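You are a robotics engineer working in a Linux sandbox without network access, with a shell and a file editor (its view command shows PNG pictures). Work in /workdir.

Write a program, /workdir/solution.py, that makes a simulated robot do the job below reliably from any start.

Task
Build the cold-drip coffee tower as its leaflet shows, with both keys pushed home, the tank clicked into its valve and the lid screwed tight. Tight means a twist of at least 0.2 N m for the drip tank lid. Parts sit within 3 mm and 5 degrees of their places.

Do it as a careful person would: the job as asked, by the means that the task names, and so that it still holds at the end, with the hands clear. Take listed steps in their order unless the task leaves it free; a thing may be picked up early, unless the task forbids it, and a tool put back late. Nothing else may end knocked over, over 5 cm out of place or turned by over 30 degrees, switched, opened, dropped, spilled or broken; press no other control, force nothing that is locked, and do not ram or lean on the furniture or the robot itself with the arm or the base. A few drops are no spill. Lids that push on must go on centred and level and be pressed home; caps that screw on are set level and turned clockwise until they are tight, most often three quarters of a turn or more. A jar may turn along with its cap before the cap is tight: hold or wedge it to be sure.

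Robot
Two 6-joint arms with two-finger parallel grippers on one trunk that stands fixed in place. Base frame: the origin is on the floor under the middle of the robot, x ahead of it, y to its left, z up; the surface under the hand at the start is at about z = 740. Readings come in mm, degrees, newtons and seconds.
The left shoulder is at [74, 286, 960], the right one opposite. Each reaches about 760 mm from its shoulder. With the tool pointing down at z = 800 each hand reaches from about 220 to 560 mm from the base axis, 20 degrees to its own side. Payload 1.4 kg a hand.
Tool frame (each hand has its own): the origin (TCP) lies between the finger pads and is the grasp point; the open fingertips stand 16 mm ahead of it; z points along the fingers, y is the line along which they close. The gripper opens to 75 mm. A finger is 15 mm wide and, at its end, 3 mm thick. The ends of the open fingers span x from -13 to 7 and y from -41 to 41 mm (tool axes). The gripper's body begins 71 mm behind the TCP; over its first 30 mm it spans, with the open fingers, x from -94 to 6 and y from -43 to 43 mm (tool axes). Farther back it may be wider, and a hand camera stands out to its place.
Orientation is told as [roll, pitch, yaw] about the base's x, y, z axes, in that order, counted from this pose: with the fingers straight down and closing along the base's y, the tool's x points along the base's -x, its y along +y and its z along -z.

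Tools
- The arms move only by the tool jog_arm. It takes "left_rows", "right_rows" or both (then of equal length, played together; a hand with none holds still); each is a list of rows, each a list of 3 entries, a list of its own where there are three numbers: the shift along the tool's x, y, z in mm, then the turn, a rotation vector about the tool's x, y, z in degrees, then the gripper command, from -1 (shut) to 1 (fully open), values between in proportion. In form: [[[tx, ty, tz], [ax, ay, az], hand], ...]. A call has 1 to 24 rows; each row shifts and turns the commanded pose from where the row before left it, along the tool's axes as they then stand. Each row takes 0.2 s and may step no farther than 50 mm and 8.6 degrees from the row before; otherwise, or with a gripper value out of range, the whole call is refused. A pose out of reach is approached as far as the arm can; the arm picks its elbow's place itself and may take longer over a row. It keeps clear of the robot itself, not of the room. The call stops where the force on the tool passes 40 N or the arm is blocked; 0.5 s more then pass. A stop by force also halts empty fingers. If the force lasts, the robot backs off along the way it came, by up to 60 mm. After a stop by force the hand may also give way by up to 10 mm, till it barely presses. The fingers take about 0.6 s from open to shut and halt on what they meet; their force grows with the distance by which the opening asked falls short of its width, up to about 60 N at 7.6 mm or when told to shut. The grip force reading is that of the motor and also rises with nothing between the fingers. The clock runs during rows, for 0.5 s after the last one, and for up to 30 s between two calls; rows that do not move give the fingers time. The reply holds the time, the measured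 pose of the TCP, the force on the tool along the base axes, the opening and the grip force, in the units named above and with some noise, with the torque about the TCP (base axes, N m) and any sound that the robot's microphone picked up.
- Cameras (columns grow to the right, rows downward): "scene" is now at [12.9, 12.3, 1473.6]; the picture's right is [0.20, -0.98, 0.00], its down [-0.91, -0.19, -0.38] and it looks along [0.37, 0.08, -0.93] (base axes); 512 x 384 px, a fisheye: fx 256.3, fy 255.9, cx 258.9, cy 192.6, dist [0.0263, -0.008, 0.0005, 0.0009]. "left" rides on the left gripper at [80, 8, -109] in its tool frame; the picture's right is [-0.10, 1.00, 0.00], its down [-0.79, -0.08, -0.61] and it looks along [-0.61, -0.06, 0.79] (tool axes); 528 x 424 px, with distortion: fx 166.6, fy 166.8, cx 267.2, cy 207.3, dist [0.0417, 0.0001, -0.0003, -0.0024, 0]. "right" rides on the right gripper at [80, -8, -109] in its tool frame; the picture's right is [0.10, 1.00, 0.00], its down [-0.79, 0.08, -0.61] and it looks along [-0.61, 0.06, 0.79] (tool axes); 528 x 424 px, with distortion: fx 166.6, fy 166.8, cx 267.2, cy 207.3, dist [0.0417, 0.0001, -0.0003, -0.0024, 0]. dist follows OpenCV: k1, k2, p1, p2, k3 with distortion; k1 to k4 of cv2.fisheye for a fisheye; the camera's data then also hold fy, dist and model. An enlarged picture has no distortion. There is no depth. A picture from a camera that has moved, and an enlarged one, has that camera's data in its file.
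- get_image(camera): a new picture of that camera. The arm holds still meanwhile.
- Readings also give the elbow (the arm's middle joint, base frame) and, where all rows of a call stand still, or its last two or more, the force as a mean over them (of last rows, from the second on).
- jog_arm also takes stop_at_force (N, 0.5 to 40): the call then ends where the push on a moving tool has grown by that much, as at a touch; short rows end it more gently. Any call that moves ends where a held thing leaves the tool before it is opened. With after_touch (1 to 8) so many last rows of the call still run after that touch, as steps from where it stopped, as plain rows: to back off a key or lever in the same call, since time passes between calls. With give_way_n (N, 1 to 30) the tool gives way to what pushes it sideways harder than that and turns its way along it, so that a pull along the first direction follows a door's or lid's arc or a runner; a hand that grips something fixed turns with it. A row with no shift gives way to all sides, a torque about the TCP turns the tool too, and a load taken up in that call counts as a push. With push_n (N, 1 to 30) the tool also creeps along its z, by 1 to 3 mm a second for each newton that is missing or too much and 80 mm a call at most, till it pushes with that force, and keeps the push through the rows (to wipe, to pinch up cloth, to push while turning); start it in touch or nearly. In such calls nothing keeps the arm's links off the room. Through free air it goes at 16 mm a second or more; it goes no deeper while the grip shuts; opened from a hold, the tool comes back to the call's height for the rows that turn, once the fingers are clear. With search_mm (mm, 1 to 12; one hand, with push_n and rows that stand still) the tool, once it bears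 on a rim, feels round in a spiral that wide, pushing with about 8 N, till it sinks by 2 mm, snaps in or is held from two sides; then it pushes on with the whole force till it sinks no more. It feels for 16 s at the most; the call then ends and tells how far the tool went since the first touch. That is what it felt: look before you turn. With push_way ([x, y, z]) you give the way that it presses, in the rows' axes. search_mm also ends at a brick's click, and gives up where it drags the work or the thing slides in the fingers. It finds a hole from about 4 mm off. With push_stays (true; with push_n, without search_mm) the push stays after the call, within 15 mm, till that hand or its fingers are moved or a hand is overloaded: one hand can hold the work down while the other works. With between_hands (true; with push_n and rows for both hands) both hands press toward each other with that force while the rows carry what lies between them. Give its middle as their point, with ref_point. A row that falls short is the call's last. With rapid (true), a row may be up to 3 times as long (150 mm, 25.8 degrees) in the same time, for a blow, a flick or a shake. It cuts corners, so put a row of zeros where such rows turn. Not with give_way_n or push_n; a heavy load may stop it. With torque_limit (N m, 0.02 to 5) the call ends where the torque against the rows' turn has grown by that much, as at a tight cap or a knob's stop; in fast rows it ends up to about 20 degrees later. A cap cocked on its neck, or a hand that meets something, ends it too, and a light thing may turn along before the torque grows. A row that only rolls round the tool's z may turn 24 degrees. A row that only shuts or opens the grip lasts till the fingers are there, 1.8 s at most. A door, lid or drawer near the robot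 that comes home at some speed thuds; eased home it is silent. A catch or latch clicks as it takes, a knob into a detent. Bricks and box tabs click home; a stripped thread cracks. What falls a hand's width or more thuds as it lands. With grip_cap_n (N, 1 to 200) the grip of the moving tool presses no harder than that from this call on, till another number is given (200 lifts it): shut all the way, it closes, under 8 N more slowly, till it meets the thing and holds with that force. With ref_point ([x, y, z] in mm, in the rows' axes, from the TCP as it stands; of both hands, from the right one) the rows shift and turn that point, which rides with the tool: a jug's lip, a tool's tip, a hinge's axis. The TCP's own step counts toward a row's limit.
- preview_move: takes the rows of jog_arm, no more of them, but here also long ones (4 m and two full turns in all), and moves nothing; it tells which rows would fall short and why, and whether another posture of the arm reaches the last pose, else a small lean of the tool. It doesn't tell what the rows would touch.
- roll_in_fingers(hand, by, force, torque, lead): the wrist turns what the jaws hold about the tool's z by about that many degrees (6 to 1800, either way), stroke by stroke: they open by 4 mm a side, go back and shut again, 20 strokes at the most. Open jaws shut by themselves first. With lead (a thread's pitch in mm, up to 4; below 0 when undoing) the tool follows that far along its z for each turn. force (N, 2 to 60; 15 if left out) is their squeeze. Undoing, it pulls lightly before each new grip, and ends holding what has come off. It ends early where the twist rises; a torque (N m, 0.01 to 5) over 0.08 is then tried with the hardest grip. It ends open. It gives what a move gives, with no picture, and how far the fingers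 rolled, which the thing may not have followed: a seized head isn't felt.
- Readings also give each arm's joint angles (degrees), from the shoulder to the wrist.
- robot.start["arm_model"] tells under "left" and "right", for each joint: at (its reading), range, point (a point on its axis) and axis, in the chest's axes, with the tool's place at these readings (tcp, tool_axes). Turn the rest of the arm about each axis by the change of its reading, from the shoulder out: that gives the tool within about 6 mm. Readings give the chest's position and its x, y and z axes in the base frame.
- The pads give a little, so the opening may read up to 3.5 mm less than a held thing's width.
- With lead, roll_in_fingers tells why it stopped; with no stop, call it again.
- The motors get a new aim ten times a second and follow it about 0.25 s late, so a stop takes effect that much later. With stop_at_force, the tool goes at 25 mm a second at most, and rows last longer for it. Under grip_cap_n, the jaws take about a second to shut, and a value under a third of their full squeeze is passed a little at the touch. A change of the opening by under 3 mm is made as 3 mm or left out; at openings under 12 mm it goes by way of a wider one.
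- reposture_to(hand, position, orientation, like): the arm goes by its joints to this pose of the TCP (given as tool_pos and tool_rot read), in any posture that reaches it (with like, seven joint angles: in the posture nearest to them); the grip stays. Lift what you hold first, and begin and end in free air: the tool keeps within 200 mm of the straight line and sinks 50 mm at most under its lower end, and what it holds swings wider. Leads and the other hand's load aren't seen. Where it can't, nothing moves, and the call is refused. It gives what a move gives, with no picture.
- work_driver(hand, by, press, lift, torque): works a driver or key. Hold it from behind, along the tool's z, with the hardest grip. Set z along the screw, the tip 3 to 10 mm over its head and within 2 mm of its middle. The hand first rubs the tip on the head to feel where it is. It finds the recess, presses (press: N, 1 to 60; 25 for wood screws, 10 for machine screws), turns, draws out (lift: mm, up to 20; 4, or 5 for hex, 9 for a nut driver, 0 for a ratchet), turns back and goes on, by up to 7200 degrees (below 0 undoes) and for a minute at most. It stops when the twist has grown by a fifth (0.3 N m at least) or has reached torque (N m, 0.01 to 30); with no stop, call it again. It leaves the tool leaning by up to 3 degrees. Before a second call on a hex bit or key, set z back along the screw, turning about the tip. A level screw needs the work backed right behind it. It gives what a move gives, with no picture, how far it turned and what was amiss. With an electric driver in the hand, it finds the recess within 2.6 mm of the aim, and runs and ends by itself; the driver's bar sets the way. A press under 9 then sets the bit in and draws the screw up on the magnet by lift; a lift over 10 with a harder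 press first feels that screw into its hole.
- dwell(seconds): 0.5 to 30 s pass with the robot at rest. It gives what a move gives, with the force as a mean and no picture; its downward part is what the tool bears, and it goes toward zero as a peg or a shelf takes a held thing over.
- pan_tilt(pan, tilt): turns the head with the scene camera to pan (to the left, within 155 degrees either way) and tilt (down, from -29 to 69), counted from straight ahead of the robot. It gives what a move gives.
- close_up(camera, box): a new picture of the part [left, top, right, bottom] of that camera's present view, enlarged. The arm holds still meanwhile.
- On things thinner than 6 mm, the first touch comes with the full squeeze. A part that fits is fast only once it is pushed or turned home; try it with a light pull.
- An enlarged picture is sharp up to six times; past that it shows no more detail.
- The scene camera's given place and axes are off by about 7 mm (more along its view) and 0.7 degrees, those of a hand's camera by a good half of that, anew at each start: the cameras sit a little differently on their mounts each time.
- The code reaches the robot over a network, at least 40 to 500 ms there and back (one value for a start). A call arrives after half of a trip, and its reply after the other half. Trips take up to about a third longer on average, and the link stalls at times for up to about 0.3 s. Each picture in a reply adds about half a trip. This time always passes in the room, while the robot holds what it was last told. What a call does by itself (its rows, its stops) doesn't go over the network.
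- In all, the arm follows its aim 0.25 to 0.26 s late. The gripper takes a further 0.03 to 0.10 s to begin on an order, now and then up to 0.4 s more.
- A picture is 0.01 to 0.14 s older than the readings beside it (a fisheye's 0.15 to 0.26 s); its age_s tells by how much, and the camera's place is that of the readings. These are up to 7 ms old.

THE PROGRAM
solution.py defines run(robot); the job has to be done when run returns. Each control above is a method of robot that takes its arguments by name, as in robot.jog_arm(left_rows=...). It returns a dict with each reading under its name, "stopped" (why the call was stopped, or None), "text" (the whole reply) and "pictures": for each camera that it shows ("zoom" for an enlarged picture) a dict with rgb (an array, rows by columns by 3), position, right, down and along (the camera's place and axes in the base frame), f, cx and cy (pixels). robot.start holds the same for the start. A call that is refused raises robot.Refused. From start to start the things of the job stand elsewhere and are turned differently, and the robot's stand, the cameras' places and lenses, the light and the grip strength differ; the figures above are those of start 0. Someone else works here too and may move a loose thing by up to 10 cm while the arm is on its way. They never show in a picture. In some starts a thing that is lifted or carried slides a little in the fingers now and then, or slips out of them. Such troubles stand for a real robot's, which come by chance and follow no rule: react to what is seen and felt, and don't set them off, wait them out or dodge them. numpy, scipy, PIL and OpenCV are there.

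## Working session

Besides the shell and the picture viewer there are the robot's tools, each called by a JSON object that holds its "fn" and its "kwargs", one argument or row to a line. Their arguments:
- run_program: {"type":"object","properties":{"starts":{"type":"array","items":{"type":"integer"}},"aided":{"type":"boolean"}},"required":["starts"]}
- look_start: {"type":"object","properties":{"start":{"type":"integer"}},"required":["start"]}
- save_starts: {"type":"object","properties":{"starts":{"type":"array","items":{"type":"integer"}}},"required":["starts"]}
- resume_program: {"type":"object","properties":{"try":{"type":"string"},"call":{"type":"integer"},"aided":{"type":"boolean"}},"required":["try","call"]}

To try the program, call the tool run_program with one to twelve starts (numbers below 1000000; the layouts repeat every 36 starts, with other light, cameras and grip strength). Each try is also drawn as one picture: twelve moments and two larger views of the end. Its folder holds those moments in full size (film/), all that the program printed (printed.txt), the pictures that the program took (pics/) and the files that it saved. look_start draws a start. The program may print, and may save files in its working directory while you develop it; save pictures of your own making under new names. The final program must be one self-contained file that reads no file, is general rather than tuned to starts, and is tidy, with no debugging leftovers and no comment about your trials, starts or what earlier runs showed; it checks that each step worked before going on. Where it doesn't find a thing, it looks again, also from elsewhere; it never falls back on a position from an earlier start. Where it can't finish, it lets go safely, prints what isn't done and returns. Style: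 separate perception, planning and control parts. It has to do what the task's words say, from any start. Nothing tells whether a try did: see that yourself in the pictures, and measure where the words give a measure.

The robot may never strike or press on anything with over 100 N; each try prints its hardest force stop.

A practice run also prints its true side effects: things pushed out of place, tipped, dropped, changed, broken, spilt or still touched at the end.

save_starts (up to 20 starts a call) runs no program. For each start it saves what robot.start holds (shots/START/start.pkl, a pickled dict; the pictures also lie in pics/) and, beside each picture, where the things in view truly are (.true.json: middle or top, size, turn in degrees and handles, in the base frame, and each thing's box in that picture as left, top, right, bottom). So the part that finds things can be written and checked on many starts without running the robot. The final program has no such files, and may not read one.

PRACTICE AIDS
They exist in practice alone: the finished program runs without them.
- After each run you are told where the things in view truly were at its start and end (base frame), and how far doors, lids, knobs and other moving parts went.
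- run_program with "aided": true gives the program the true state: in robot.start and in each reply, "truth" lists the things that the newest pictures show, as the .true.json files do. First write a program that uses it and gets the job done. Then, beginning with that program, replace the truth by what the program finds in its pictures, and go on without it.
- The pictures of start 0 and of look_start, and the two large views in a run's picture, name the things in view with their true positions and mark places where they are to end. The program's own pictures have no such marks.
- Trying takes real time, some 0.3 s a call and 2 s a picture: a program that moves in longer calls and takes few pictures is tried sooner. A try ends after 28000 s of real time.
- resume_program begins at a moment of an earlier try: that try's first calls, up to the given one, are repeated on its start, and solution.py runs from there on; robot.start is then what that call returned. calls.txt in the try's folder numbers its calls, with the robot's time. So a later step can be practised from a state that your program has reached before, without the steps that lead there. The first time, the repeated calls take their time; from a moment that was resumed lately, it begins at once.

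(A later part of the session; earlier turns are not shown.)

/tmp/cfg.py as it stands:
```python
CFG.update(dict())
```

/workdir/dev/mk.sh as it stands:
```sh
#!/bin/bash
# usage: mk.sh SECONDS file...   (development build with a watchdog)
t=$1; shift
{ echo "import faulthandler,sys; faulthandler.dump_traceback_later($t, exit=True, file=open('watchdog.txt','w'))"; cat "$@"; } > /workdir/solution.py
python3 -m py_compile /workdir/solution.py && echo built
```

```bash
cd /workdir; ls; wc -l src/*.py dev/*.py; cat dev/b.sh; cat dev/harness.py
```

```text
__pycache__
dev
pics
runs
shots
solution.py
src
start0
    14 src/00_head.py
   164 src/10_geometry.py
   228 src/20_shapes.py
   202 src/30_robot.py
    74 src/35_scene.py
   216 src/40_fit.py
   195 src/45_find.py
   236 src/47_eyes.py
   235 src/50_space.py
   402 src/55_grasps.py
   144 src/60_driver.py
   164 src/70_hands.py
   242 src/75_fitter.py
   150 src/80_job.py
    30 dev/cal1.py
    39 dev/cal2.py
    35 dev/cal3.py
    26 dev/cal4.py
    93 dev/dims.py
    24 dev/dv.py
    37 dev/ex1.py
    24 dev/ex10.py
    19 dev/ex11.py
    29 dev/ex12.py
    27 dev/ex2.py
    25 dev/ex3.py
    57 dev/ex4.py
    29 dev/ex5.py
    25 dev/ex6.py
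     8 dev/ex7.py
    34 dev/ex8.py
    15 dev/ex9.py
    66 dev/exlib.py
    26 dev/fing.py
    17 dev/gover.py
   151 dev/harness.py
    65 dev/kin.py
    20 dev/layouts.py
    62 dev/mock.py
    20 dev/mockx.py
    14 dev/mont.py
    20 dev/tfind.py
    36 dev/tplan.py
    11 dev/truth.py
    34 dev/why.py
  3784 total
#!/bin/bash
# usage: b.sh 'CFG overrides' [experiment file]
cd /workdir
echo "CFG.update(dict($1))" > /tmp/cfg.py
dev/mk.sh ${WD:-2400} src/*.py dev/harness.py /tmp/cfg.py $2

# ---- development harness (not part of the final program) ----
import pickle, time, sys, os, traceback, functools
np.set_printoptions(precision=1, suppress=True, linewidth=200)
CFG = dict(resume=None, stop=99, overlays=True, verbose=1)
LOG = open('log.txt', 'w')
def log(*a):
    print('[%d]' % (SPY.count if SPY else 0), *a, file=LOG, flush=True)
SPY = None
_print = print
def print(*a, **k):
    _print(*a, **k)
    if 'file' not in k: log('PRINT', *a)
NAMES={'coffee tower base':'base','coffee carafe':'carafe','carafe funnel':'funnel','stepped upright':'upright','wide shelf':'wide shelf','grounds chamber':'chamber','mesh filter':'filter','drip spreader':'spreader','narrow shelf':'narrow shelf','tusk key':'key','drip valve':'valve','drip tank':'tank','drip tank lid':'lid'}
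class Spy:
    def __init__(s, robot):
        s.robot, s.count, s.start, s.Refused, s.truth, s.t = robot, 0, robot.start, robot.Refused, [], 0
    def __getattr__(s, name):
        f = getattr(s.robot, name)
        def call(**k):
            r = f(**k); s.count += 1
            if r.get('truth'): s.truth = r['truth']
            s.t = r.get('t', s.t)
            if r.get('stopped') or 'out of reach' in r['text']: log('STOPPED', name, r['stopped'], [l for l in r['text'].split('\n') if not l.startswith(('left', 'right', 'chest', 'head', 't:')) or 'reach' in l])
            for line in r['text'].split('\n'):
                if any(w in line for w in ('sound', 'click', 'thud', 'heard', 'crack')): log('SOUND', line)
            return r
        return call
def shared():
    return list(SHAPES.values()) + FINGERS + list(PALMS.values()) + LIMBS + [TRUNK, STANDING, LYING, UPTURNED]
class Pk(pickle.Pickler):
    def persistent_id(s, o):
        if isinstance(o, Spy): return ('spy', 0)
        if o is SPY.Refused: return ('refused', 0)
        if isinstance(o, type) and globals().get(o.__name__) is o and o.__module__ == Pose.__module__: return ('cls', o.__name__)
        if isinstance(o, Shape):
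            for k, x in enumerate(shared()):
                if x is o: return ('shape', k)
class Up(pickle.Unpickler):
    def persistent_load(s, i): return SPY if i[0] == 'spy' else SPY.Refused if i[0] == 'refused' else globals()[i[1]] if i[0] == 'cls' else shared()[i[1]]
def checkpoint(name, state):
    job = state['job']; job.driver.reply = {k: v for k, v in job.driver.reply.items() if k != 'pictures'}
    import gzip
    with gzip.open('ck_%s.pkl' % name, 'wb', compresslevel=1) as f: Pk(f).dump(dict(state, count=SPY.count))
    log('CHECKPOINT', name, 'call', SPY.count)
def restore(path):
    import gzip
    return Up(gzip.open(path, 'rb')).load()
NFIT = [0]
def overlay(fit, label):
    ims = []
    for view in fit.views:
        if isinstance(view, TableMap): return
        im = view.rgb.copy()
        for v, b, P, T, K in fit.sets:
            if v is view:
                px, n, _ = fit.linearise(v, b, P, T); o, c = v.edge_offsets(px, n, K, 2)
                for q, oo, cc in zip(px, o, c):
                    cv2.circle(im, tuple(int(x) for x in np.round(q * 16).clip(-1e5, 1e5)), 12, (0, 255, 0) if abs(oo) < 1.3 and cc > 0.4 else (255, 0, 0), -1, cv2.LINE_AA, 4)
        ims.append(im)
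    if not ims: return
    h = max(i.shape[0] for i in ims)
    M = np.hstack([np.pad(i, ((0, h - i.shape[0]), (0, 0), (0, 0))) for i in ims])
    os.makedirs('fits', exist_ok=True); NFIT[0] += 1
    cv2.imwrite('fits/%04d_%s_%d.jpg' % (SPY.count, label, NFIT[0]), M[..., ::-1], [cv2.IMWRITE_JPEG_QUALITY, 85])
_refine = Fit.refine
def refine(s, *a, **k):
    r = _refine(s, *a, **k)
    if CFG['overlays'] and SPY and sys._getframe(1).f_code.co_name != 'gone': overlay(s, sys._getframe(1).f_code.co_name)
    if SPY and sys._getframe(1).f_code.co_name != 'gone' and not any(isinstance(v, TableMap) for v in s.views):
        log('    fit', sys._getframe(1).f_code.co_name, {b.name: (round(s.support([b]), 2), s.seen([b])) for b in s.bodies}, [s.free[f] @ s.x[s.slot[f]] for f in s.free][:5])
    return r
Fit.refine = refine
def short(x):
    if isinstance(x, (Arm, Frame)): return x.name
    if isinstance(x, Hold): return 'Hold(%s t%.0f w%.0f@%s c%.1f o%.0f)' % (x.arm.name, angle_between(x.tool.R[:, 2], -Z), x.grasp.width, x.grasp.pose.p, x.cost, x.opening)
    if isinstance(x, Pose): return 'P%s' % x.p
    if isinstance(x, (float, np.floating)): return '%.2f' % x
    if isinstance(x, (list, tuple)): return '[' + ','.join(short(y) for y in x[:4]) + ']'
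    if isinstance(x, (int, str, bool, np.bool_, np.ndarray, type(None))): return str(x)
    return type(x).__name__
DEPTH = [0]
def trace(cls, *names, after=None):
    for n in names:
        if not hasattr(cls, n): continue
        def make(f, n):
            @functools.wraps(f)
            def g(s, *a, **k):
                t = time.time(); DEPTH[0] += 1
                try: r = f(s, *a, **k)
                except Trouble as e:
                    log(' ' * DEPTH[0] + n, *map(short, a), 'TROUBLE', e); raise
                finally: DEPTH[0] -= 1
                log(' ' * DEPTH[0] + n, *map(short, a), '->', short(r), '(%.1fs)' % (time.time() - t), after(s) if after else ''); return r
            return g
        setattr(cls, n, make(getattr(cls, n), n))
def fitting_state(s):
    a = s.arm
    return 'off %.1f aside %s turn %s lead %s F %s' % (s.offset(), s.aside() @ s.root.world().R, rotvec(s.part.world().R @ s.pose_at(0).R.T) @ s.root.world().R,
        s.driver.aim[a] - a.q - s.driver.burden(a, a.q), np.array(s.driver.reply[a.name + '_wrist_force']) @ s.root.world().R)
def truth_gaps(scene):
    out = []
    for t in SPY.truth:
        k = NAMES.get(t['name'])
        if k:
            p = min((p for p in scene.parts if p.name == k), key=lambda p: norm(p.world()(p.shape.middle) - t['centre']))
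            out.append('%s %s' % (k, p.world()(p.shape.middle) - t['centre']))
    return '; '.join(out)
def install_traces():
    trace(Planner, 'pick', 'handover', 'stopover')
    trace(Hands, 'fetch', 'pick', 'close_in', 'set_down', 'hand_over', 'let_go', 'shift', 'squeeze_home', after=lambda s: 'openings %.1f %.1f' % (s.scene.left.opening, s.scene.right.opening))
    trace(Eyes, 'discover', 'sight_base', 'check_base', 'sight', 'check_grip', 'inspect', 'strayed', 'all_in_place', 'review')
    trace(Driver, 'travel', 'settle', 'wiggle')
    for c in [Fitting] + Fitting.__subclasses__():
        trace(c, *[n for n, f in vars(c).items() if callable(f) and n not in ('__init__', 'pose_at', 'tool_at', 'miss', 'offset', 'aside', 'aims', 'way', 'past', 'play', 'run')], after=fitting_state)
_play = Driver.play
QLOG = open('q.txt', 'w')
def play(s, aims, **k):
    r = _play(s, aims, **k)
    for arm in aims:
        print(SPY.count, arm.side, (arm.held.name.replace(' ', '_') if arm.held else '-'), len(aims[arm]), *['%.3f' % v for v in np.r_[s.aim[arm], arm.q, s.reply[arm.name + '_wrist_force'], s.reply[arm.name + '_torque']]], file=QLOG, flush=True)
    return r
Driver.play = play
_present = Fitting.present
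def present(s):
    _present(s); checkpoint('%02dp' % STEP[0], dict(job=JOB[0], step=STEP[0], fitting=s))
Fitting.present = present
STEP, JOB = [0], [None]
def experiment(job, state): return False
def run(robot):
    global SPY
    SPY = Spy(robot); t0 = time.time(); install_traces()
    if CFG['resume']:
        state = restore(CFG['resume']); job = state['job']; SPY.count = state['count']
    else:
        job = Job(SPY); state = dict(job=job, step=0)
    try:
        JOB[0] = job; STEP[0] = state['step']
        if experiment(job, state): return
        for k, (name, step, arguments) in enumerate(job.steps()):
            if state['step'] <= k < CFG['stop']:
                log('=====', k, name); c = SPY.count; STEP[0] = k
                if hasattr(job, 'attempt'):
                    if not job.attempt(name, step, arguments): job.give_up(k); break
                else: step(*arguments)
                checkpoint('%02d' % (k + 1), dict(job=job, step=k + 1))
                log('DONE %d %s: call %d (+%d) t %.0f real %.0f' % (k, name, SPY.count, SPY.count - c, SPY.t, time.time() - t0))
                if SPY.truth: log('truth gaps', truth_gaps(job.scene))
        print('end at step %d, t %.0f real %.0f' % (STEP[0], SPY.t, time.time() - t0))
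    except Exception:
        print(traceback.format_exc()[-900:]); log(traceback.format_exc())
```

```bash
cd /workdir; cat src/00_head.py src/10_geometry.py src/20_shapes.py
```

```text
"""Builds the cold-drip coffee tower with two arms.

The file has five parts: geometry, models (the parts and the robot), perception,
planning and control. Lengths are in mm, angles in degrees, forces in newtons.
"""
import itertools
import math

import cv2
import numpy as np
from scipy.linalg import block_diag
from scipy.spatial import ConvexHull
from scipy.spatial.transform import Rotation


# =============================================================================
# Geometry
# =============================================================================

X, Y, Z = np.eye(3)
DEGREE = math.pi / 180


def unit(v):
    v = np.asarray(v, float)
    return v / np.maximum(np.linalg.norm(v, axis=-1, keepdims=True), 1e-12)


def norm(v):
    return float(np.linalg.norm(v))


def wrap(angle):
    return (angle + 180.0) % 360.0 - 180.0


def sind(angle):
    return np.sin(angle * DEGREE)


def cosd(angle):
    return np.cos(angle * DEGREE)


def azimuth(v):
    return float(np.degrees(np.arctan2(v[1], v[0])))


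def angle_between(a, b):
    return float(np.degrees(np.arccos(np.clip(unit(a) @ unit(b), -1.0, 1.0))))


def rot(vector):
    return Rotation.from_rotvec(np.asarray(vector, float), degrees=True).as_matrix()


def rotvec(R):
    return Rotation.from_matrix(R).as_rotvec(degrees=True)


def rx(angle):
    c, s = math.cos(angle * DEGREE), math.sin(angle * DEGREE)
    return np.array([[1.0, 0.0, 0.0], [0.0, c, -s], [0.0, s, c]])


def ry(angle):
    c, s = math.cos(angle * DEGREE), math.sin(angle * DEGREE)
    return np.array([[c, 0.0, s], [0.0, 1.0, 0.0], [-s, 0.0, c]])


def rz(angle):
    c, s = math.cos(angle * DEGREE), math.sin(angle * DEGREE)
    return np.array([[c, -s, 0.0], [s, c, 0.0], [0.0, 0.0, 1.0]])


def turn_onto(a, b):
    """The least rotation that takes direction a to direction b."""
    axis = np.cross(a, b)
    if norm(axis) < 1e-9:
        axis = np.cross(a, X if abs(a[0]) < 0.9 else Y)
    return rot(unit(axis) * angle_between(a, b))


class Pose:
    """A place p and axes R (as columns)."""

    def __init__(self, p=(0.0, 0.0, 0.0), R=None):
        self.p = np.array(p, float)
        self.R = np.eye(3) if R is None else np.array(R, float)

    def __matmul__(self, other):
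        return Pose(self.p + self.R @ other.p, self.R @ other.R)

    def __call__(self, points):
        return np.asarray(points, float) @ self.R.T + self.p

    def local(self, points):
        return (np.asarray(points, float) - self.p) @ self.R

    def inv(self):
        return Pose(-self.R.T @ self.p, self.R.T)

    def shifted(self, shift):
        return Pose(self.p + shift, self.R)

    def turned(self, R, about):
        return Pose(about + R @ (self.p - about), R @ self.R)

    def stepped(self, step):
        """This pose after a shift and a turn (six numbers) in its own axes."""
        return self @ Pose(step[:3], rot(step[3:]))

    def step_to(self, other):
        return np.r_[self.local(other.p), rotvec(self.R.T @ other.R)]

    def toward(self, other, share):
        return self.stepped(self.step_to(other) * share)


class Frame:
    """A pose within a parent frame; with a shape it is a body that pictures can show."""

    def __init__(self, pose, parent=None, shape=None, name=''):
        self.pose, self.parent, self.shape, self.name = pose, parent, shape, name

    def world(self):
        return self.pose if self.parent is None else self.parent.world() @ self.pose

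    def chain(self):
        return [self] + ([] if self.parent is None else self.parent.chain())

    def put(self, world_pose):
        self.pose = world_pose if self.parent is None else self.parent.world().inv() @ world_pose

    def attach(self, parent):
        world_pose = self.world()
        self.parent = parent
        self.put(world_pose)


class Solid:
    """A convex body: the points x with normals @ x <= offsets. Its cloud dots its edges."""

    def __init__(self, corners, spacing=7.0):
        corners = np.asarray(corners, float)
        hull = ConvexHull(corners)
        planes = np.unique(hull.equations.round(4), axis=0)
        dots = [corners[hull.vertices]]
        for face, neighbours in enumerate(hull.neighbors):
            for k, other in enumerate(neighbours):
                if other > face and hull.equations[face, :3] @ hull.equations[other, :3] < 0.995:
                    a, b = corners[np.delete(hull.simplices[face], k)]
                    dots.append(np.linspace(a, b, 2 + int(norm(b - a) / spacing / 1.3))[1:-1])
        self.cloud = np.vstack(dots)
        self.normals, self.offsets = planes[:, :3], -planes[:, 3]
        self.corners = corners
        self.middle = (corners.min(0) + corners.max(0)) / 2
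        self.radius = np.linalg.norm(corners - self.middle, axis=1).max()

    def hides(self, eye, points, grow):
        """Whether the body, grown by so much, lies between the eye and each point."""
        room = self.offsets + grow - self.normals @ eye
        rate = (points - eye) @ self.normals.T
        rate = np.where(np.abs(rate) < 1e-9, 1e-9, rate)
        t = room / rate
        enter = np.where(rate < 0, t, 0.0).max(1)
        leave = np.where(rate > 0, t, 1.0).min(1)
        return np.maximum(enter, 0.0) < np.minimum(leave, 1.0)


def box(x, y, z, spacing=7.0):
    return Solid(list(itertools.product(x, y, z)), spacing)


def drum(*levels):
    """A round solid from its (radius, z) levels."""
    angles = np.arange(16) * 22.5
    return Solid([(r * cosd(a), r * sind(a), z) for r, z in levels for a in angles], spacing=9.0)


# =============================================================================
# Models: the parts
# =============================================================================

TABLE = 740.0
STEP_EDGE, WHITE_LINE = 0, 1


class Shape:
    """What a thing looks like (its edges) and what room it takes (its solids)."""

    def __init__(self, solids, glass=False, spacing=2.5):
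        self.solids, self.glass, self.spacing = solids, glass, spacing
        self.corners = np.vstack([s.corners for s in solids])
        self.middle = (self.corners.min(0) + self.corners.max(0)) / 2
        self.half = self.corners.max(0) - self.middle
        self.radius = np.linalg.norm(self.corners - self.middle, axis=1).max()
        self.cloud = np.vstack([s.cloud for s in solids])
        self.normals = np.vstack([s.normals for s in solids])
        self.offsets = np.concatenate([s.offsets for s in solids])
        self.firsts = np.cumsum([0] + [len(s.offsets) for s in solids[:-1]])
        self.samples = np.zeros((0, 13))
        self.flanks = []
        self.round = False

    def distance(self, points):
        return np.maximum.reduceat(points @ self.normals.T - self.offsets, self.firsts, axis=-1).min(-1)

    def core(self):
        """Points spread through the inside."""
        random = np.random.default_rng(0)
        return np.vstack([0.3 * s.middle + 0.7 * s.cloud[random.integers(len(s.cloud), size=24 // len(self.solids))]
                          for s in self.solids])

    def add(self, points, tangents, face_a, face_b, kind=STEP_EDGE):
        columns = np.broadcast_arrays(points, unit(tangents), unit(face_a), unit(face_b))
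        self.samples = np.vstack([self.samples, np.c_[np.hstack(columns), np.full(len(points), kind)]])

    def along(self, a, b):
        count = max(1, round(norm(b - a) / self.spacing))
        return a + (b - a) * ((np.arange(count) + 0.5) / count)[:, None]

    def prism(self, outline, low, high, hole=False, pose=Pose(), faces=(1, -1)):
        """Adds the edges of an anticlockwise outline that runs from z = low to z = high."""
        outline = np.c_[np.asarray(outline, float), np.zeros(len(outline))]
        sides = np.roll(outline, -1, 0) - outline
        outward = unit(np.cross(sides, Z))
        for i, (corner, side, out) in enumerate(zip(outline, sides, outward)):
            for face in faces:
                start = corner + Z * (high if face > 0 else low)
                self.add(pose(self.along(start, start + side)), pose.R @ side, pose.R @ Z * face,
                         pose.R @ (Z * face if hole else out))
            if not hole and np.cross(outward[i - 1], out)[2] > 0.6:
                self.add(pose(self.along(corner + Z * low, corner + Z * high)), pose.R @ Z,
                         pose.R @ outward[i - 1], pose.R @ out)
        return self

    def circle(self, radius, z, face_a, face_b, kind=STEP_EDGE):
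        """Adds a circle round the z axis; the faces beside it are given as (outward, up)."""
        count = max(12, round(2 * np.pi * radius / self.spacing))
        angles = np.arange(count) * 360.0 / count
        out = np.c_[cosd(angles), sind(angles), np.zeros(count)]
        self.add(out * radius + Z * z, np.cross(Z, out), out * face_a[0] + Z * face_a[1],
                 out * face_b[0] + Z * face_b[1], kind)
        return self

    def lathe(self, profile):
        """Adds the edges of an outer profile of (radius, z) points, from the bottom up."""
        self.round = True
        profile = np.array([(0.0, profile[0][1])] + list(profile) + [(0.0, profile[-1][1])])
        runs = np.diff(profile, axis=0)
        faces = unit(np.c_[runs[:, 1], -runs[:, 0]])
        for i in range(1, len(profile) - 1):
            if runs[i - 1][0] * runs[i][1] - runs[i - 1][1] * runs[i][0] > 0:
                self.circle(*profile[i], faces[i - 1], faces[i])
            if runs[i][1] > 2.5:
                self.flanks.append((self.along(profile[i], profile[i + 1]), faces[i]))
        return self

    def edges(self, eye):
        """Points, tangents and kinds of the edges that face an eye (in the shape's axes)."""
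        s = self.samples
        sight = unit(eye - s[:, :3])
        s = s[np.maximum((sight * s[:, 6:9]).sum(1), (sight * s[:, 9:12]).sum(1)) > 0.04]
        points, tangents, kinds = [s[:, :3]], [s[:, 3:6]], [s[:, 12]]
        for levels, (out, up) in self.flanks:
            cosine = (out * levels[0, 0] - up * (eye[2] - levels[0, 1])) / max(out * norm(eye[:2]), 1e-6)
            if abs(cosine) > 0.95:
                continue
            for side in (-1, 1):
                radial = rz(azimuth(eye) + side * np.degrees(np.arccos(cosine))) @ X
                points.append(levels[:, :1] * radial + levels[:, 1:] * Z)
                tangents.append(np.tile(out * Z - up * radial, (len(levels), 1)))
                kinds.append(np.full(len(levels), STEP_EDGE))
        return np.vstack(points), np.vstack(tangents), np.concatenate(kinds)


def rectangle(length, width, x=0.0, y=0.0, corner=0.0):
    points = []
    for k, (sx, sy) in enumerate(((1, 1), (-1, 1), (-1, -1), (1, -1))):
        for a in (90 * k + np.linspace(0, 90, 5) if corner else [0.0]):
            points.append((x + sx * (length / 2 - corner) + corner * cosd(a),
                           y + sy * (width / 2 - corner) + corner * sind(a)))
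    return points


def mirrored(half):
    """An outline from its right half, listed from the bottom up."""
    return list(half) + [(-x, y) for x, y in reversed(half)]


SLOT_X = 58.0
FLAT = (0, 1)
UPRIGHT_SIDE = (1, 0)


def base_shape():
    shape = Shape([box((-94, 94), (-60, 60), (0, 24)), box((-100, 100), (-54, 54), (0, 24))])
    shape.prism(rectangle(200, 120, corner=8), 2, 24, faces=(1,))
    for side in (-1, 1):
        shape.prism(rectangle(12.6, 40.6, x=side * SLOT_X), 2, 24, hole=True, faces=(1,))
    return shape.circle(29.8, 24, FLAT, FLAT)


def shelf_shape(width, slot, hole):
    half = width / 2
    shape = Shape([box((-84, 84), (-half, half), (0, 10)), box((-90, 90), (6 - half, half - 6), (0, 10))])
    shape.prism(rectangle(180, width, corner=8), 0, 10)
    for side in (-1, 1):
        shape.prism(rectangle(13, slot, x=side * SLOT_X), 0, 10, hole=True)
    return shape.circle(hole, 10, FLAT, FLAT).circle(hole, 0, (0, -1), (0, -1))


def upright_shape():
    """Width along x, thickness along y, the tenon's end at z = 0."""
    shape = Shape([box((-20, 20), (-6, 6), (0, 18.5)), box((-28, 28), (-6, 6), (18.5, 121.5)),
                   box((-18, 18), (-6, 6), (121.5, 241.5)), box((-11, 11), (-6, 6), (241.5, 275.5))])
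    steps = [(20, 0), (20, 18.5), (28, 18.5), (28, 121.7), (18, 121.7), (18, 242), (11, 242), (11, 276)]
    shape.prism(mirrored(steps), -6, 6, pose=Pose(R=rx(90)))
    return shape.prism(rectangle(10.2, 9.5, y=257), -6, 6, hole=True, pose=Pose(R=rx(90)))


def key_shape():
    """The shank points along -x."""
    shape = Shape([box((7, 21), (-8, 8), (0, 22)), box((-20, 7), (-4.6, 4.6), (0, 8.4))], spacing=1.5)
    shape.prism(rectangle(14, 16, x=14), 0, 22)
    return shape.prism([(7, 4.65), (-17, 4.65), (-21, 3), (-21, -3), (-17, -4.65), (7, -4.65)], 0, 8.4)


def with_rings(shape, radius, *heights):
    for z in heights:
        shape.circle(radius + 0.1, z, UPRIGHT_SIDE, UPRIGHT_SIDE, WHITE_LINE)
    return shape


def carafe_shape():
    shape = Shape([drum((29, 0), (29, 50), (21, 63)), drum((21, 63), (21, 72))], glass=True)
    shape.lathe([(27, 0), (29, 2), (29, 50), (21, 63), (21, 72)])
    return with_rings(shape.circle(17.9, 72, FLAT, FLAT).circle(26.4, 4, FLAT, FLAT), 29, 22.2, 40.2)


def chamber_shape():
    shape = Shape([drum((26, 20), (26, 80)), drum((11.7, 0), (11.7, 20))], glass=True)
    shape.lathe([(10.2, 0), (11.7, 1.5), (11.7, 20), (26, 20), (26, 80)])
    return with_rings(shape.circle(23, 80, FLAT, FLAT).circle(23, 23, FLAT, FLAT), 26, 49.8)


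def tank_shape():
    shape = Shape([drum((11, 14.3), (29, 25.7), (29, 80.3), (25.5, 83.6)), drum((25.5, 83.6), (25.5, 96)),
                   drum((11, 0), (11, 14.3))], glass=True)
    shape.lathe([(9.5, 0), (11, 1.5), (11, 14.3), (29, 25.7), (29, 80.3), (25.5, 83.6), (25.5, 96)])
    for z in (3.9, 6.5):
        shape.circle(11.3, z, UPRIGHT_SIDE, UPRIGHT_SIDE)
    return with_rings(shape, 29, 41.4, 58.8, 76.2)


def plug_shape(plug, plug_height, top, height):
    shape = Shape([drum((top, plug_height), (top, height)), drum((plug - 1.8, 0), (plug, 2), (plug, plug_height))])
    return shape.lathe([(plug - 1.8, 0), (plug, 2), (plug, plug_height), (top, plug_height), (top, height)])


def valve_shape():
    shape = Shape([drum((16, 26), (16, 44)), drum((3.1, 0), (7.9, 5.7), (7.9, 26))], spacing=1.8)
    return shape.lathe([(3.1, 0), (7.9, 5.7), (7.9, 26), (16, 26), (16, 44)]).circle(12.4, 44, FLAT, FLAT)


def filter_shape():
    shape = Shape([drum((22, 0), (22, 2.5)), drum((3.9, 2.5), (3.9, 74))])
    return shape.lathe([(22, 0), (22, 2.5), (3.9, 2.5), (3.9, 73), (2, 74)]).circle(18.9, 2.5, FLAT, FLAT)


SHAPES = {
    'base': base_shape(),
    'carafe': carafe_shape(),
    'funnel': plug_shape(17.2, 8, 24, 19),
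    'upright': upright_shape(),
    'wide shelf': shelf_shape(58, 37, 12.5),
    'chamber': chamber_shape(),
    'filter': filter_shape(),
    'spreader': plug_shape(22.2, 7, 28, 17).circle(26.4, 17, FLAT, FLAT),
    'narrow shelf': shelf_shape(44, 23, 8.4),
    'key': key_shape(),
    'valve': valve_shape(),
    'tank': tank_shape(),
    'lid': Shape([drum((29, 0), (29, 14))]).lathe([(29, 0), (29, 12.5), (27.5, 14)]),
}
COLOURS = {'base': 'wood', 'carafe': 'glass', 'funnel': 'black', 'upright': 'wood', 'wide shelf': 'wood',
           'chamber': 'glass', 'filter': 'steel', 'spreader': 'red', 'narrow shelf': 'wood', 'key': 'pale',
           'valve': 'brass', 'tank': 'glass', 'lid': 'black'}
WEIGHTS = {'carafe': 1.0, 'funnel': 0.15, 'upright': 0.85, 'wide shelf': 0.55, 'chamber': 0.8, 'filter': 0.15,
           'spreader': 0.2, 'narrow shelf': 0.45, 'key': 0.05, 'valve': 0.4, 'tank': 0.9, 'lid': 0.2}
RACKED = ('upright', 'wide shelf')

# The ways a part can rest, the usual one first.
STANDING, LYING, UPTURNED = np.eye(3), ry(90), ry(180)
RESTS = {'base': [STANDING], 'carafe': [STANDING, LYING, UPTURNED], 'funnel': [STANDING, UPTURNED],
         'upright': [rx(90), LYING], 'wide shelf': [STANDING], 'chamber': [STANDING, LYING, UPTURNED],
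         'filter': [STANDING, ry(104)], 'spreader': [STANDING, UPTURNED], 'narrow shelf': [STANDING],
         'key': [STANDING, rx(90), rx(-90), LYING], 'valve': [STANDING, LYING, ry(68), UPTURNED],
         'tank': [LYING, UPTURNED, STANDING], 'lid': [STANDING, UPTURNED]}


def resting(shape, R, x=0.0, y=0.0):
    """The pose of a shape that lies on the table with axes R and its middle over (x, y)."""
    middle = R @ shape.middle
    return Pose((x - middle[0], y - middle[1], TABLE - (shape.corners @ R[2]).min()), R)
```

```bash
cd /workdir; cat src/30_robot.py src/35_scene.py
```

```text
# =============================================================================
# Models: the robot
# =============================================================================

DOWN = np.diag([-1.0, 1.0, -1.0])
OPEN = 75.0
JOINT_LOW = np.array([-148.0, -88.0, 22.0, -88.0, 2.0, -118.0])
JOINT_HIGH = np.array([173.0, 118.0, 175.0, 88.0, 178.0, 118.0])
STIFFNESS = np.array([80.0, 80.0, 80.0, 10.0, 10.0, 10.0]) * DEGREE  # N m for each degree
SHOULDER, UPPER_ARM, FOREARM, FOREARM_RISE, WRIST, HAND, HAND_OFFSET = 20.0, 264.0, 245.0, 60.0, 74.0, 166.3, 44.0


def tool_axes(roll, pitch, yaw):
    return rz(yaw) @ ry(pitch) @ rx(roll) @ DOWN


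def finger_shape(side):
    """A finger in tool axes, with its gripping face at y = 0."""
    def slab(*levels):
        return Solid([(x, side * y, z) for z, back, inner, outer in levels for x in (back, 7) for y in (inner, outer)], 6.0)

    return Shape([slab((16, -6, 0, 2.5), (10, -12, 0, 3.5), (-12, -28, 0, 7.5)),
                  slab((-12, -28, 0, 7.5), (-42, -53, 1, 19)),
                  slab((-42, -53, 1, 19), (-56, -94, 1, 24), (-72, -94, 1, 24))])


def palm_shape(side):
    motor = [(-HAND_OFFSET + 32 * cosd(a), 32 * sind(a), z) for a in range(0, 360, 45) for z in (-88, -195)]
    camera = [(x, side * 9 + y, z) for y in (-12, 12) for x, z in ((101, -122), (88, -138), (71, -126), (84, -108))]
    return Shape([box((-94, 7), (-43, 43), (-88, -65)), Solid(motor), box((-94, -70), (-16, 16), (-110, -88)),
                  box((-15, 80), (side * 6 - 6, side * 6 + 6), (-131, -120)), Solid(camera)])


def limb_shape(*knots):
    """A link of the arm, round its (x, y, z, radius) knots."""
    ball = unit([d for d in itertools.product((-1, 0, 1), repeat=3) if 0 < np.abs(d).sum() < 3])
    return Shape([Solid(np.vstack([np.add(k[:3], 1.05 * k[3] * ball) for k in knots]), spacing=40.0)])


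FINGERS = [finger_shape(1), finger_shape(-1)]
PALMS = {side: palm_shape(side) for side in (1, -1)}
LIMBS = [limb_shape((0, 0, 0, 45), (0, 0, UPPER_ARM, 45)),
         limb_shape((0, 0, 0, 42), (60, 0, FOREARM_RISE, 38), (FOREARM, 0, FOREARM_RISE, 38)),
         limb_shape((0, 0, 0, 36), (60, 0, -WRIST, 36), (0, 0, -WRIST, 30))]
TRUNK = Shape([box((-100, 135), (-370, 370), (800, 960), 60.0), box((-50, 60), (-45, 55), (960, 1500), 60.0)])


class Arm:
    """An arm's kinematics, its learnt errors and the frames that ride on it.

    The errors are, in this order: the joints' offsets, their sag for each N m of load, their play,
    the shift and turn of the arm's foot, and the shift and turn of the camera on its mount.
    """

    OFFSET, SAG, PLAY, FOOT, MOUNT = (slice(k, k + 6) for k in range(0, 30, 6))
    USUAL = np.r_[0.2, 0.5, -0.2, 0, 0.4, 0, 0, 0.04, 0.04, 0.35, 0.6, 0, -0.125, -0.02, -0.01, -0.01, -0.05, -0.03,
                  0, 0, 4, 0, -1, 0, np.zeros(6)]
    DOUBT = np.r_[0.6, 0.5, 0.7, 3, 1.2, 2.5, 0, 0.01, 0.08, 0.2, 0.3, 0, 0.02, 0.01, 0.01, 0.01, 0.02, 0.01,
                  18, 16, 3, 0.2, 0.4, 1.0, 4.5, 3.5, 6.5, 0.35, 0.35, 0.35]
    WORKPLACE = np.array([420.0, 0.0, TABLE])

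    def __init__(self, name):
        self.name, self.side = name, 1 if name == 'left' else -1
        self.foot = np.array([60.0, 300.0 * self.side, 960.0])
        self.tool = Frame(Pose(), shape=PALMS[self.side], name=name + ' hand')
        self.mount = Frame(Pose(), self.tool)
        self.grip = Frame(Pose(), self.tool)
        self.fingers = [Frame(Pose(), self.tool, shape, name + ' finger') for shape in FINGERS]
        self.limbs = [Frame(Pose(), None, shape, name + ' limb') for shape in LIMBS]
        self.lens = np.array([80.0, 8.0 * self.side, -109.0])
        self.q, self.lag = None, np.zeros(6)
        self.reading, self.opening, self.held = Pose(), OPEN, None
        self.learn(self.USUAL.copy(), np.diag(self.DOUBT ** 2))

    def learn(self, errors, covariance):
        self.errors, self.covariance = errors, covariance
        self.mount.pose = Pose().stepped(errors[self.MOUNT])
        self.untrim()

    def calibrate(self, sightings):
        """Learns the errors from (angles, lag, true pose of the camera's mount, its covariance)."""
        prior = np.diag(self.DOUBT ** 2)
        for _ in range(3):
            slopes, misses = [], []
            for q, lag, seen_at, _ in sightings:
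                slopes.append(self.slopes(q, lag))
                miss = (self.place(q, lag) @ self.mount.pose).step_to(seen_at)
                misses.append(miss + slopes[-1] @ (self.errors - self.USUAL))
            slopes = np.vstack(slopes)
            gain = prior @ slopes.T @ np.linalg.inv(slopes @ prior @ slopes.T + block_diag(*[s[3] for s in sightings]))
            self.learn(self.USUAL + gain @ np.concatenate(misses), prior - gain @ slopes @ prior)

    def regrip(self):
        """Moves what a fit has learnt of the grip into the pose of the held part."""
        self.held.pose, self.grip.pose = self.grip.pose @ self.held.pose, Pose()

    def trim(self):
        """Makes the kinematics agree, hereabouts, with the place that pictures gave the tool."""
        self.stand = self.tool.pose @ self.place(self.q, self.lag).inv() @ self.stand

    def untrim(self):
        self.stand = Pose(self.WORKPLACE).stepped(self.errors[self.FOOT]) @ Pose(-self.WORKPLACE)
        if self.q is not None:
            self.tool.pose = self.place(self.q, self.lag)

    def note(self, reading, opening):
        """Takes in a reading of the tool's pose and of the opening."""
        q = self.inverse(reading, stretch=True)
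        if self.q is not None:
            self.lag = np.clip(self.lag + (q - self.q) / 0.15, -1, 1)
        self.q, self.reading, self.opening = q, reading, opening
        self.tool.pose = self.place(q, self.lag)
        for finger, side in zip(self.fingers, (1, -1)):
            finger.pose = Pose(Y * side * opening / 2)
        for limb, pose in zip(self.limbs, self.limb_poses(q)):
            limb.pose = pose

    def bodies(self):
        return [self.tool] + self.fingers + self.limbs

    def limb_poses(self, q):
        points, plane = self.links(q)[1], rz(-self.side * q[0])
        pitches = q[1], q[1] + q[2] - 90, q[1] + q[2] + q[3] - 180
        return [self.stand @ Pose(point, plane @ ry(pitch)) for point, pitch in zip(points[1:4], pitches)]

    def links(self, q):
        """The tool's pose, and a point on each joint's axis with that axis, for an ideal arm."""
        plane = rz(-self.side * q[0])
        shoulder = self.foot + SHOULDER * plane[:, 0]
        elbow = shoulder + plane @ ry(q[1])[:, 2] * UPPER_ARM
        wrist = elbow + plane @ ry(q[1] + q[2] - 90) @ (FOREARM, 0, FOREARM_RISE)
        bent = plane @ ry(q[1] + q[2] + q[3] - 180)
        knuckle = wrist - WRIST * bent[:, 2]
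        hand = bent @ rx(self.side * (q[4] - 90)) @ rz(self.side * q[5])
        tool = Pose(knuckle + hand @ (-HAND_OFFSET, 0, -HAND), hand @ DOWN)
        return (tool, np.array([self.foot, shoulder, elbow, wrist, knuckle, knuckle]),
                np.array([-self.side * Z, *[plane[:, 1]] * 3, self.side * bent[:, 0], self.side * hand[:, 2]]))

    def forward(self, q):
        return self.links(q)[0]

    def inverse(self, pose, stretch=False):
        """The joint angles of an ideal arm for a pose of the tool, or None beyond its reach."""
        x, y, z = pose.p - pose.R @ (HAND_OFFSET, 0, HAND) - self.foot
        heading = math.degrees(math.atan2(y, x))
        hand = rz(-heading) @ pose.R @ DOWN
        pitch = math.atan2(hand[0, 2], hand[2, 2])
        out, up = math.hypot(x, y) - SHOULDER + WRIST * math.sin(pitch), z + WRIST * math.cos(pitch)
        forearm = math.hypot(FOREARM, FOREARM_RISE)
        cosine = (out ** 2 + up ** 2 - UPPER_ARM ** 2 - forearm ** 2) / (2 * UPPER_ARM * forearm)
        if abs(cosine) > 1 and not stretch:
            return None
        bend = math.acos(max(-1.0, min(1.0, cosine)))
        lean = math.atan2(out, up) - math.atan2(forearm * math.sin(bend), UPPER_ARM + forearm * math.cos(bend))
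        elbow = bend + math.atan2(FOREARM_RISE, FOREARM)
        return np.array([-self.side * heading, math.degrees(lean), math.degrees(elbow),
                         wrap(math.degrees(pitch - lean - elbow) + 180),
                         90 - self.side * math.degrees(math.asin(max(-1.0, min(1.0, hand[1, 2])))),
                         self.side * math.degrees(math.atan2(hand[1, 0], hand[1, 1]))])

    @staticmethod
    def load(q):
        """The torque of the arm's own weight on each joint."""
        pitch = q[1] + q[2] + q[3] - 180
        wrist = -sind(pitch) * (0.8 + 0.53 * sind(q[4]))
        elbow = wrist + 4.2 * sind(q[1] + q[2]) - 1.03 * cosd(q[1] + q[2])
        return np.array([0, elbow + 7.0 * sind(q[1]), elbow, wrist, 0.53 * cosd(pitch) * cosd(q[4]), 0])

    def bend(self, q, lag=0.0):
        return self.errors[self.OFFSET] + self.errors[self.SAG] * self.load(q) + self.errors[self.PLAY] * lag

    def place(self, q, lag=0.0):
        """Where the tool truly is when the motors stand at q."""
        return self.stand @ self.forward(q + self.bend(q, lag))

    def solve(self, pose):
        """The motor angles that truly bring the tool to a pose, or None beyond its reach."""
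        q = self.inverse(self.stand.inv() @ pose)
        return None if q is None else q - self.bend(q - self.errors[self.OFFSET])

    def strain(self, q, force, point, torque=(0, 0, 0)):
        """How far beyond q the soft motors must aim to exert a force, at a point in the tool's axes, and a torque."""
        tool, points, axes = self.links(q)
        return (axes * (np.cross(tool(point) - points, force) / 1000 + torque)).sum(1) / STIFFNESS

    def slopes(self, q, lag):
        """How the true pose of the camera's mount (a step in the tool's axes) changes with the errors."""
        tool, points, axes = self.links(q + self.bend(q))

        def turning(about, directions):
            return np.c_[np.radians(np.cross(directions, tool.p - about)) @ tool.R, directions @ tool.R].T

        joints = turning(points, axes)
        return np.hstack([joints, joints * self.load(q), joints * lag, np.vstack([tool.R.T, np.zeros((3, 3))]),
                          turning(self.WORKPLACE, np.eye(3)), np.eye(6)])


def joint_room(q):
    """Degrees between these joint angles and the nearest limit."""
    return -99.0 if q is None else float(min((q - JOINT_LOW).min(), (JOINT_HIGH - q).min()))


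# =============================================================================
# Models: the tower and the scene
# =============================================================================

class Seat:
    """A place in the tower, in the base's axes, for a kind of part; hosts are the kinds of part that it goes into.

    The part goes in along way, passes rims at so many mm before its place, and is let go at short before it.
    """

    def __init__(self, kind, hosts, place, rims, turn=0.0, way=-Z, short=0.0):
        self.kind, self.hosts, self.pose = kind, hosts, Pose(place, rz(turn))
        self.rims, self.depth, self.way, self.short = rims, rims[0], way, short
        self.part, self.fast = None, False


def tower_seats():
    """The seats, step by step as the leaflet shows them; those of one step may be filled in any order."""
    return [[Seat('carafe', ['base'], 16 * Z, [8])],
            [Seat('funnel', ['carafe'], 80 * Z, [8])],
            [Seat('upright', ['base'], (side * SLOT_X, 0, 5.5), [18.5], 90) for side in (1, -1)],
            [Seat('wide shelf', ['upright'], 127.2 * Z, [154.3, 120.3])],
            [Seat('chamber', ['wide shelf'], 117.2 * Z, [20])],
            [Seat('filter', ['chamber', 'upright'], 140.2 * Z, [57], short=5)],
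            [Seat('spreader', ['chamber', 'filter', 'upright'], 190.2 * Z, [24], short=4)],
            [Seat('narrow shelf', ['upright'], 247.5 * Z, [34])],
            [Seat('key', ['upright', 'narrow shelf'], (side * (SLOT_X - 1), 0, 258.3), [28], 90 - 90 * side, -side * X, 10)
             for side in (1, -1)],
            [Seat('valve', ['narrow shelf'], 231.5 * Z, [26], short=3)],
            [Seat('tank', ['valve', 'narrow shelf'], 261.5 * Z, [14])]]


def lid_seat():
    """The lid's place in the tank's axes, where it lies before it is turned."""
    return Seat('lid', ['tank'], 87 * Z, [9])


def symmetries(kind):
    """The turns that leave a part as it was."""
    step = 15 if SHAPES[kind].round else 360 if kind == 'key' else 180
    return [Pose(R=rz(a)) for a in range(0, 360, step)]


class Scene:
    """What is known of the robot and the things before it."""

    def __init__(self):
        self.left, self.right = self.arms = [Arm('left'), Arm('right')]
        self.trunk = Frame(Pose(), shape=TRUNK, name='trunk')
        self.parts, self.lost, self.base, self.clutter = [], [], None, None

    def other(self, arm):
        return self.right if arm is self.left else self.left

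    def bodies(self):
        return self.parts + self.left.bodies() + self.right.bodies() + [self.trunk]

    def loose(self, kind=None):
        """The parts that lie on the table, waiting to be used."""
        return [p for p in self.parts if p.parent is None and p is not self.base and kind in (None, p.name)]

    def holder(self, frame):
        """The arm that carries a frame, or None."""
        return next((arm for arm in self.arms if arm.tool in frame.chain()), None)

    def carried(self, frame):
        """The parts that move with a frame."""
        return [p for p in self.parts if frame in p.chain()]


class Trouble(Exception):
    """A step didn't work out."""
```

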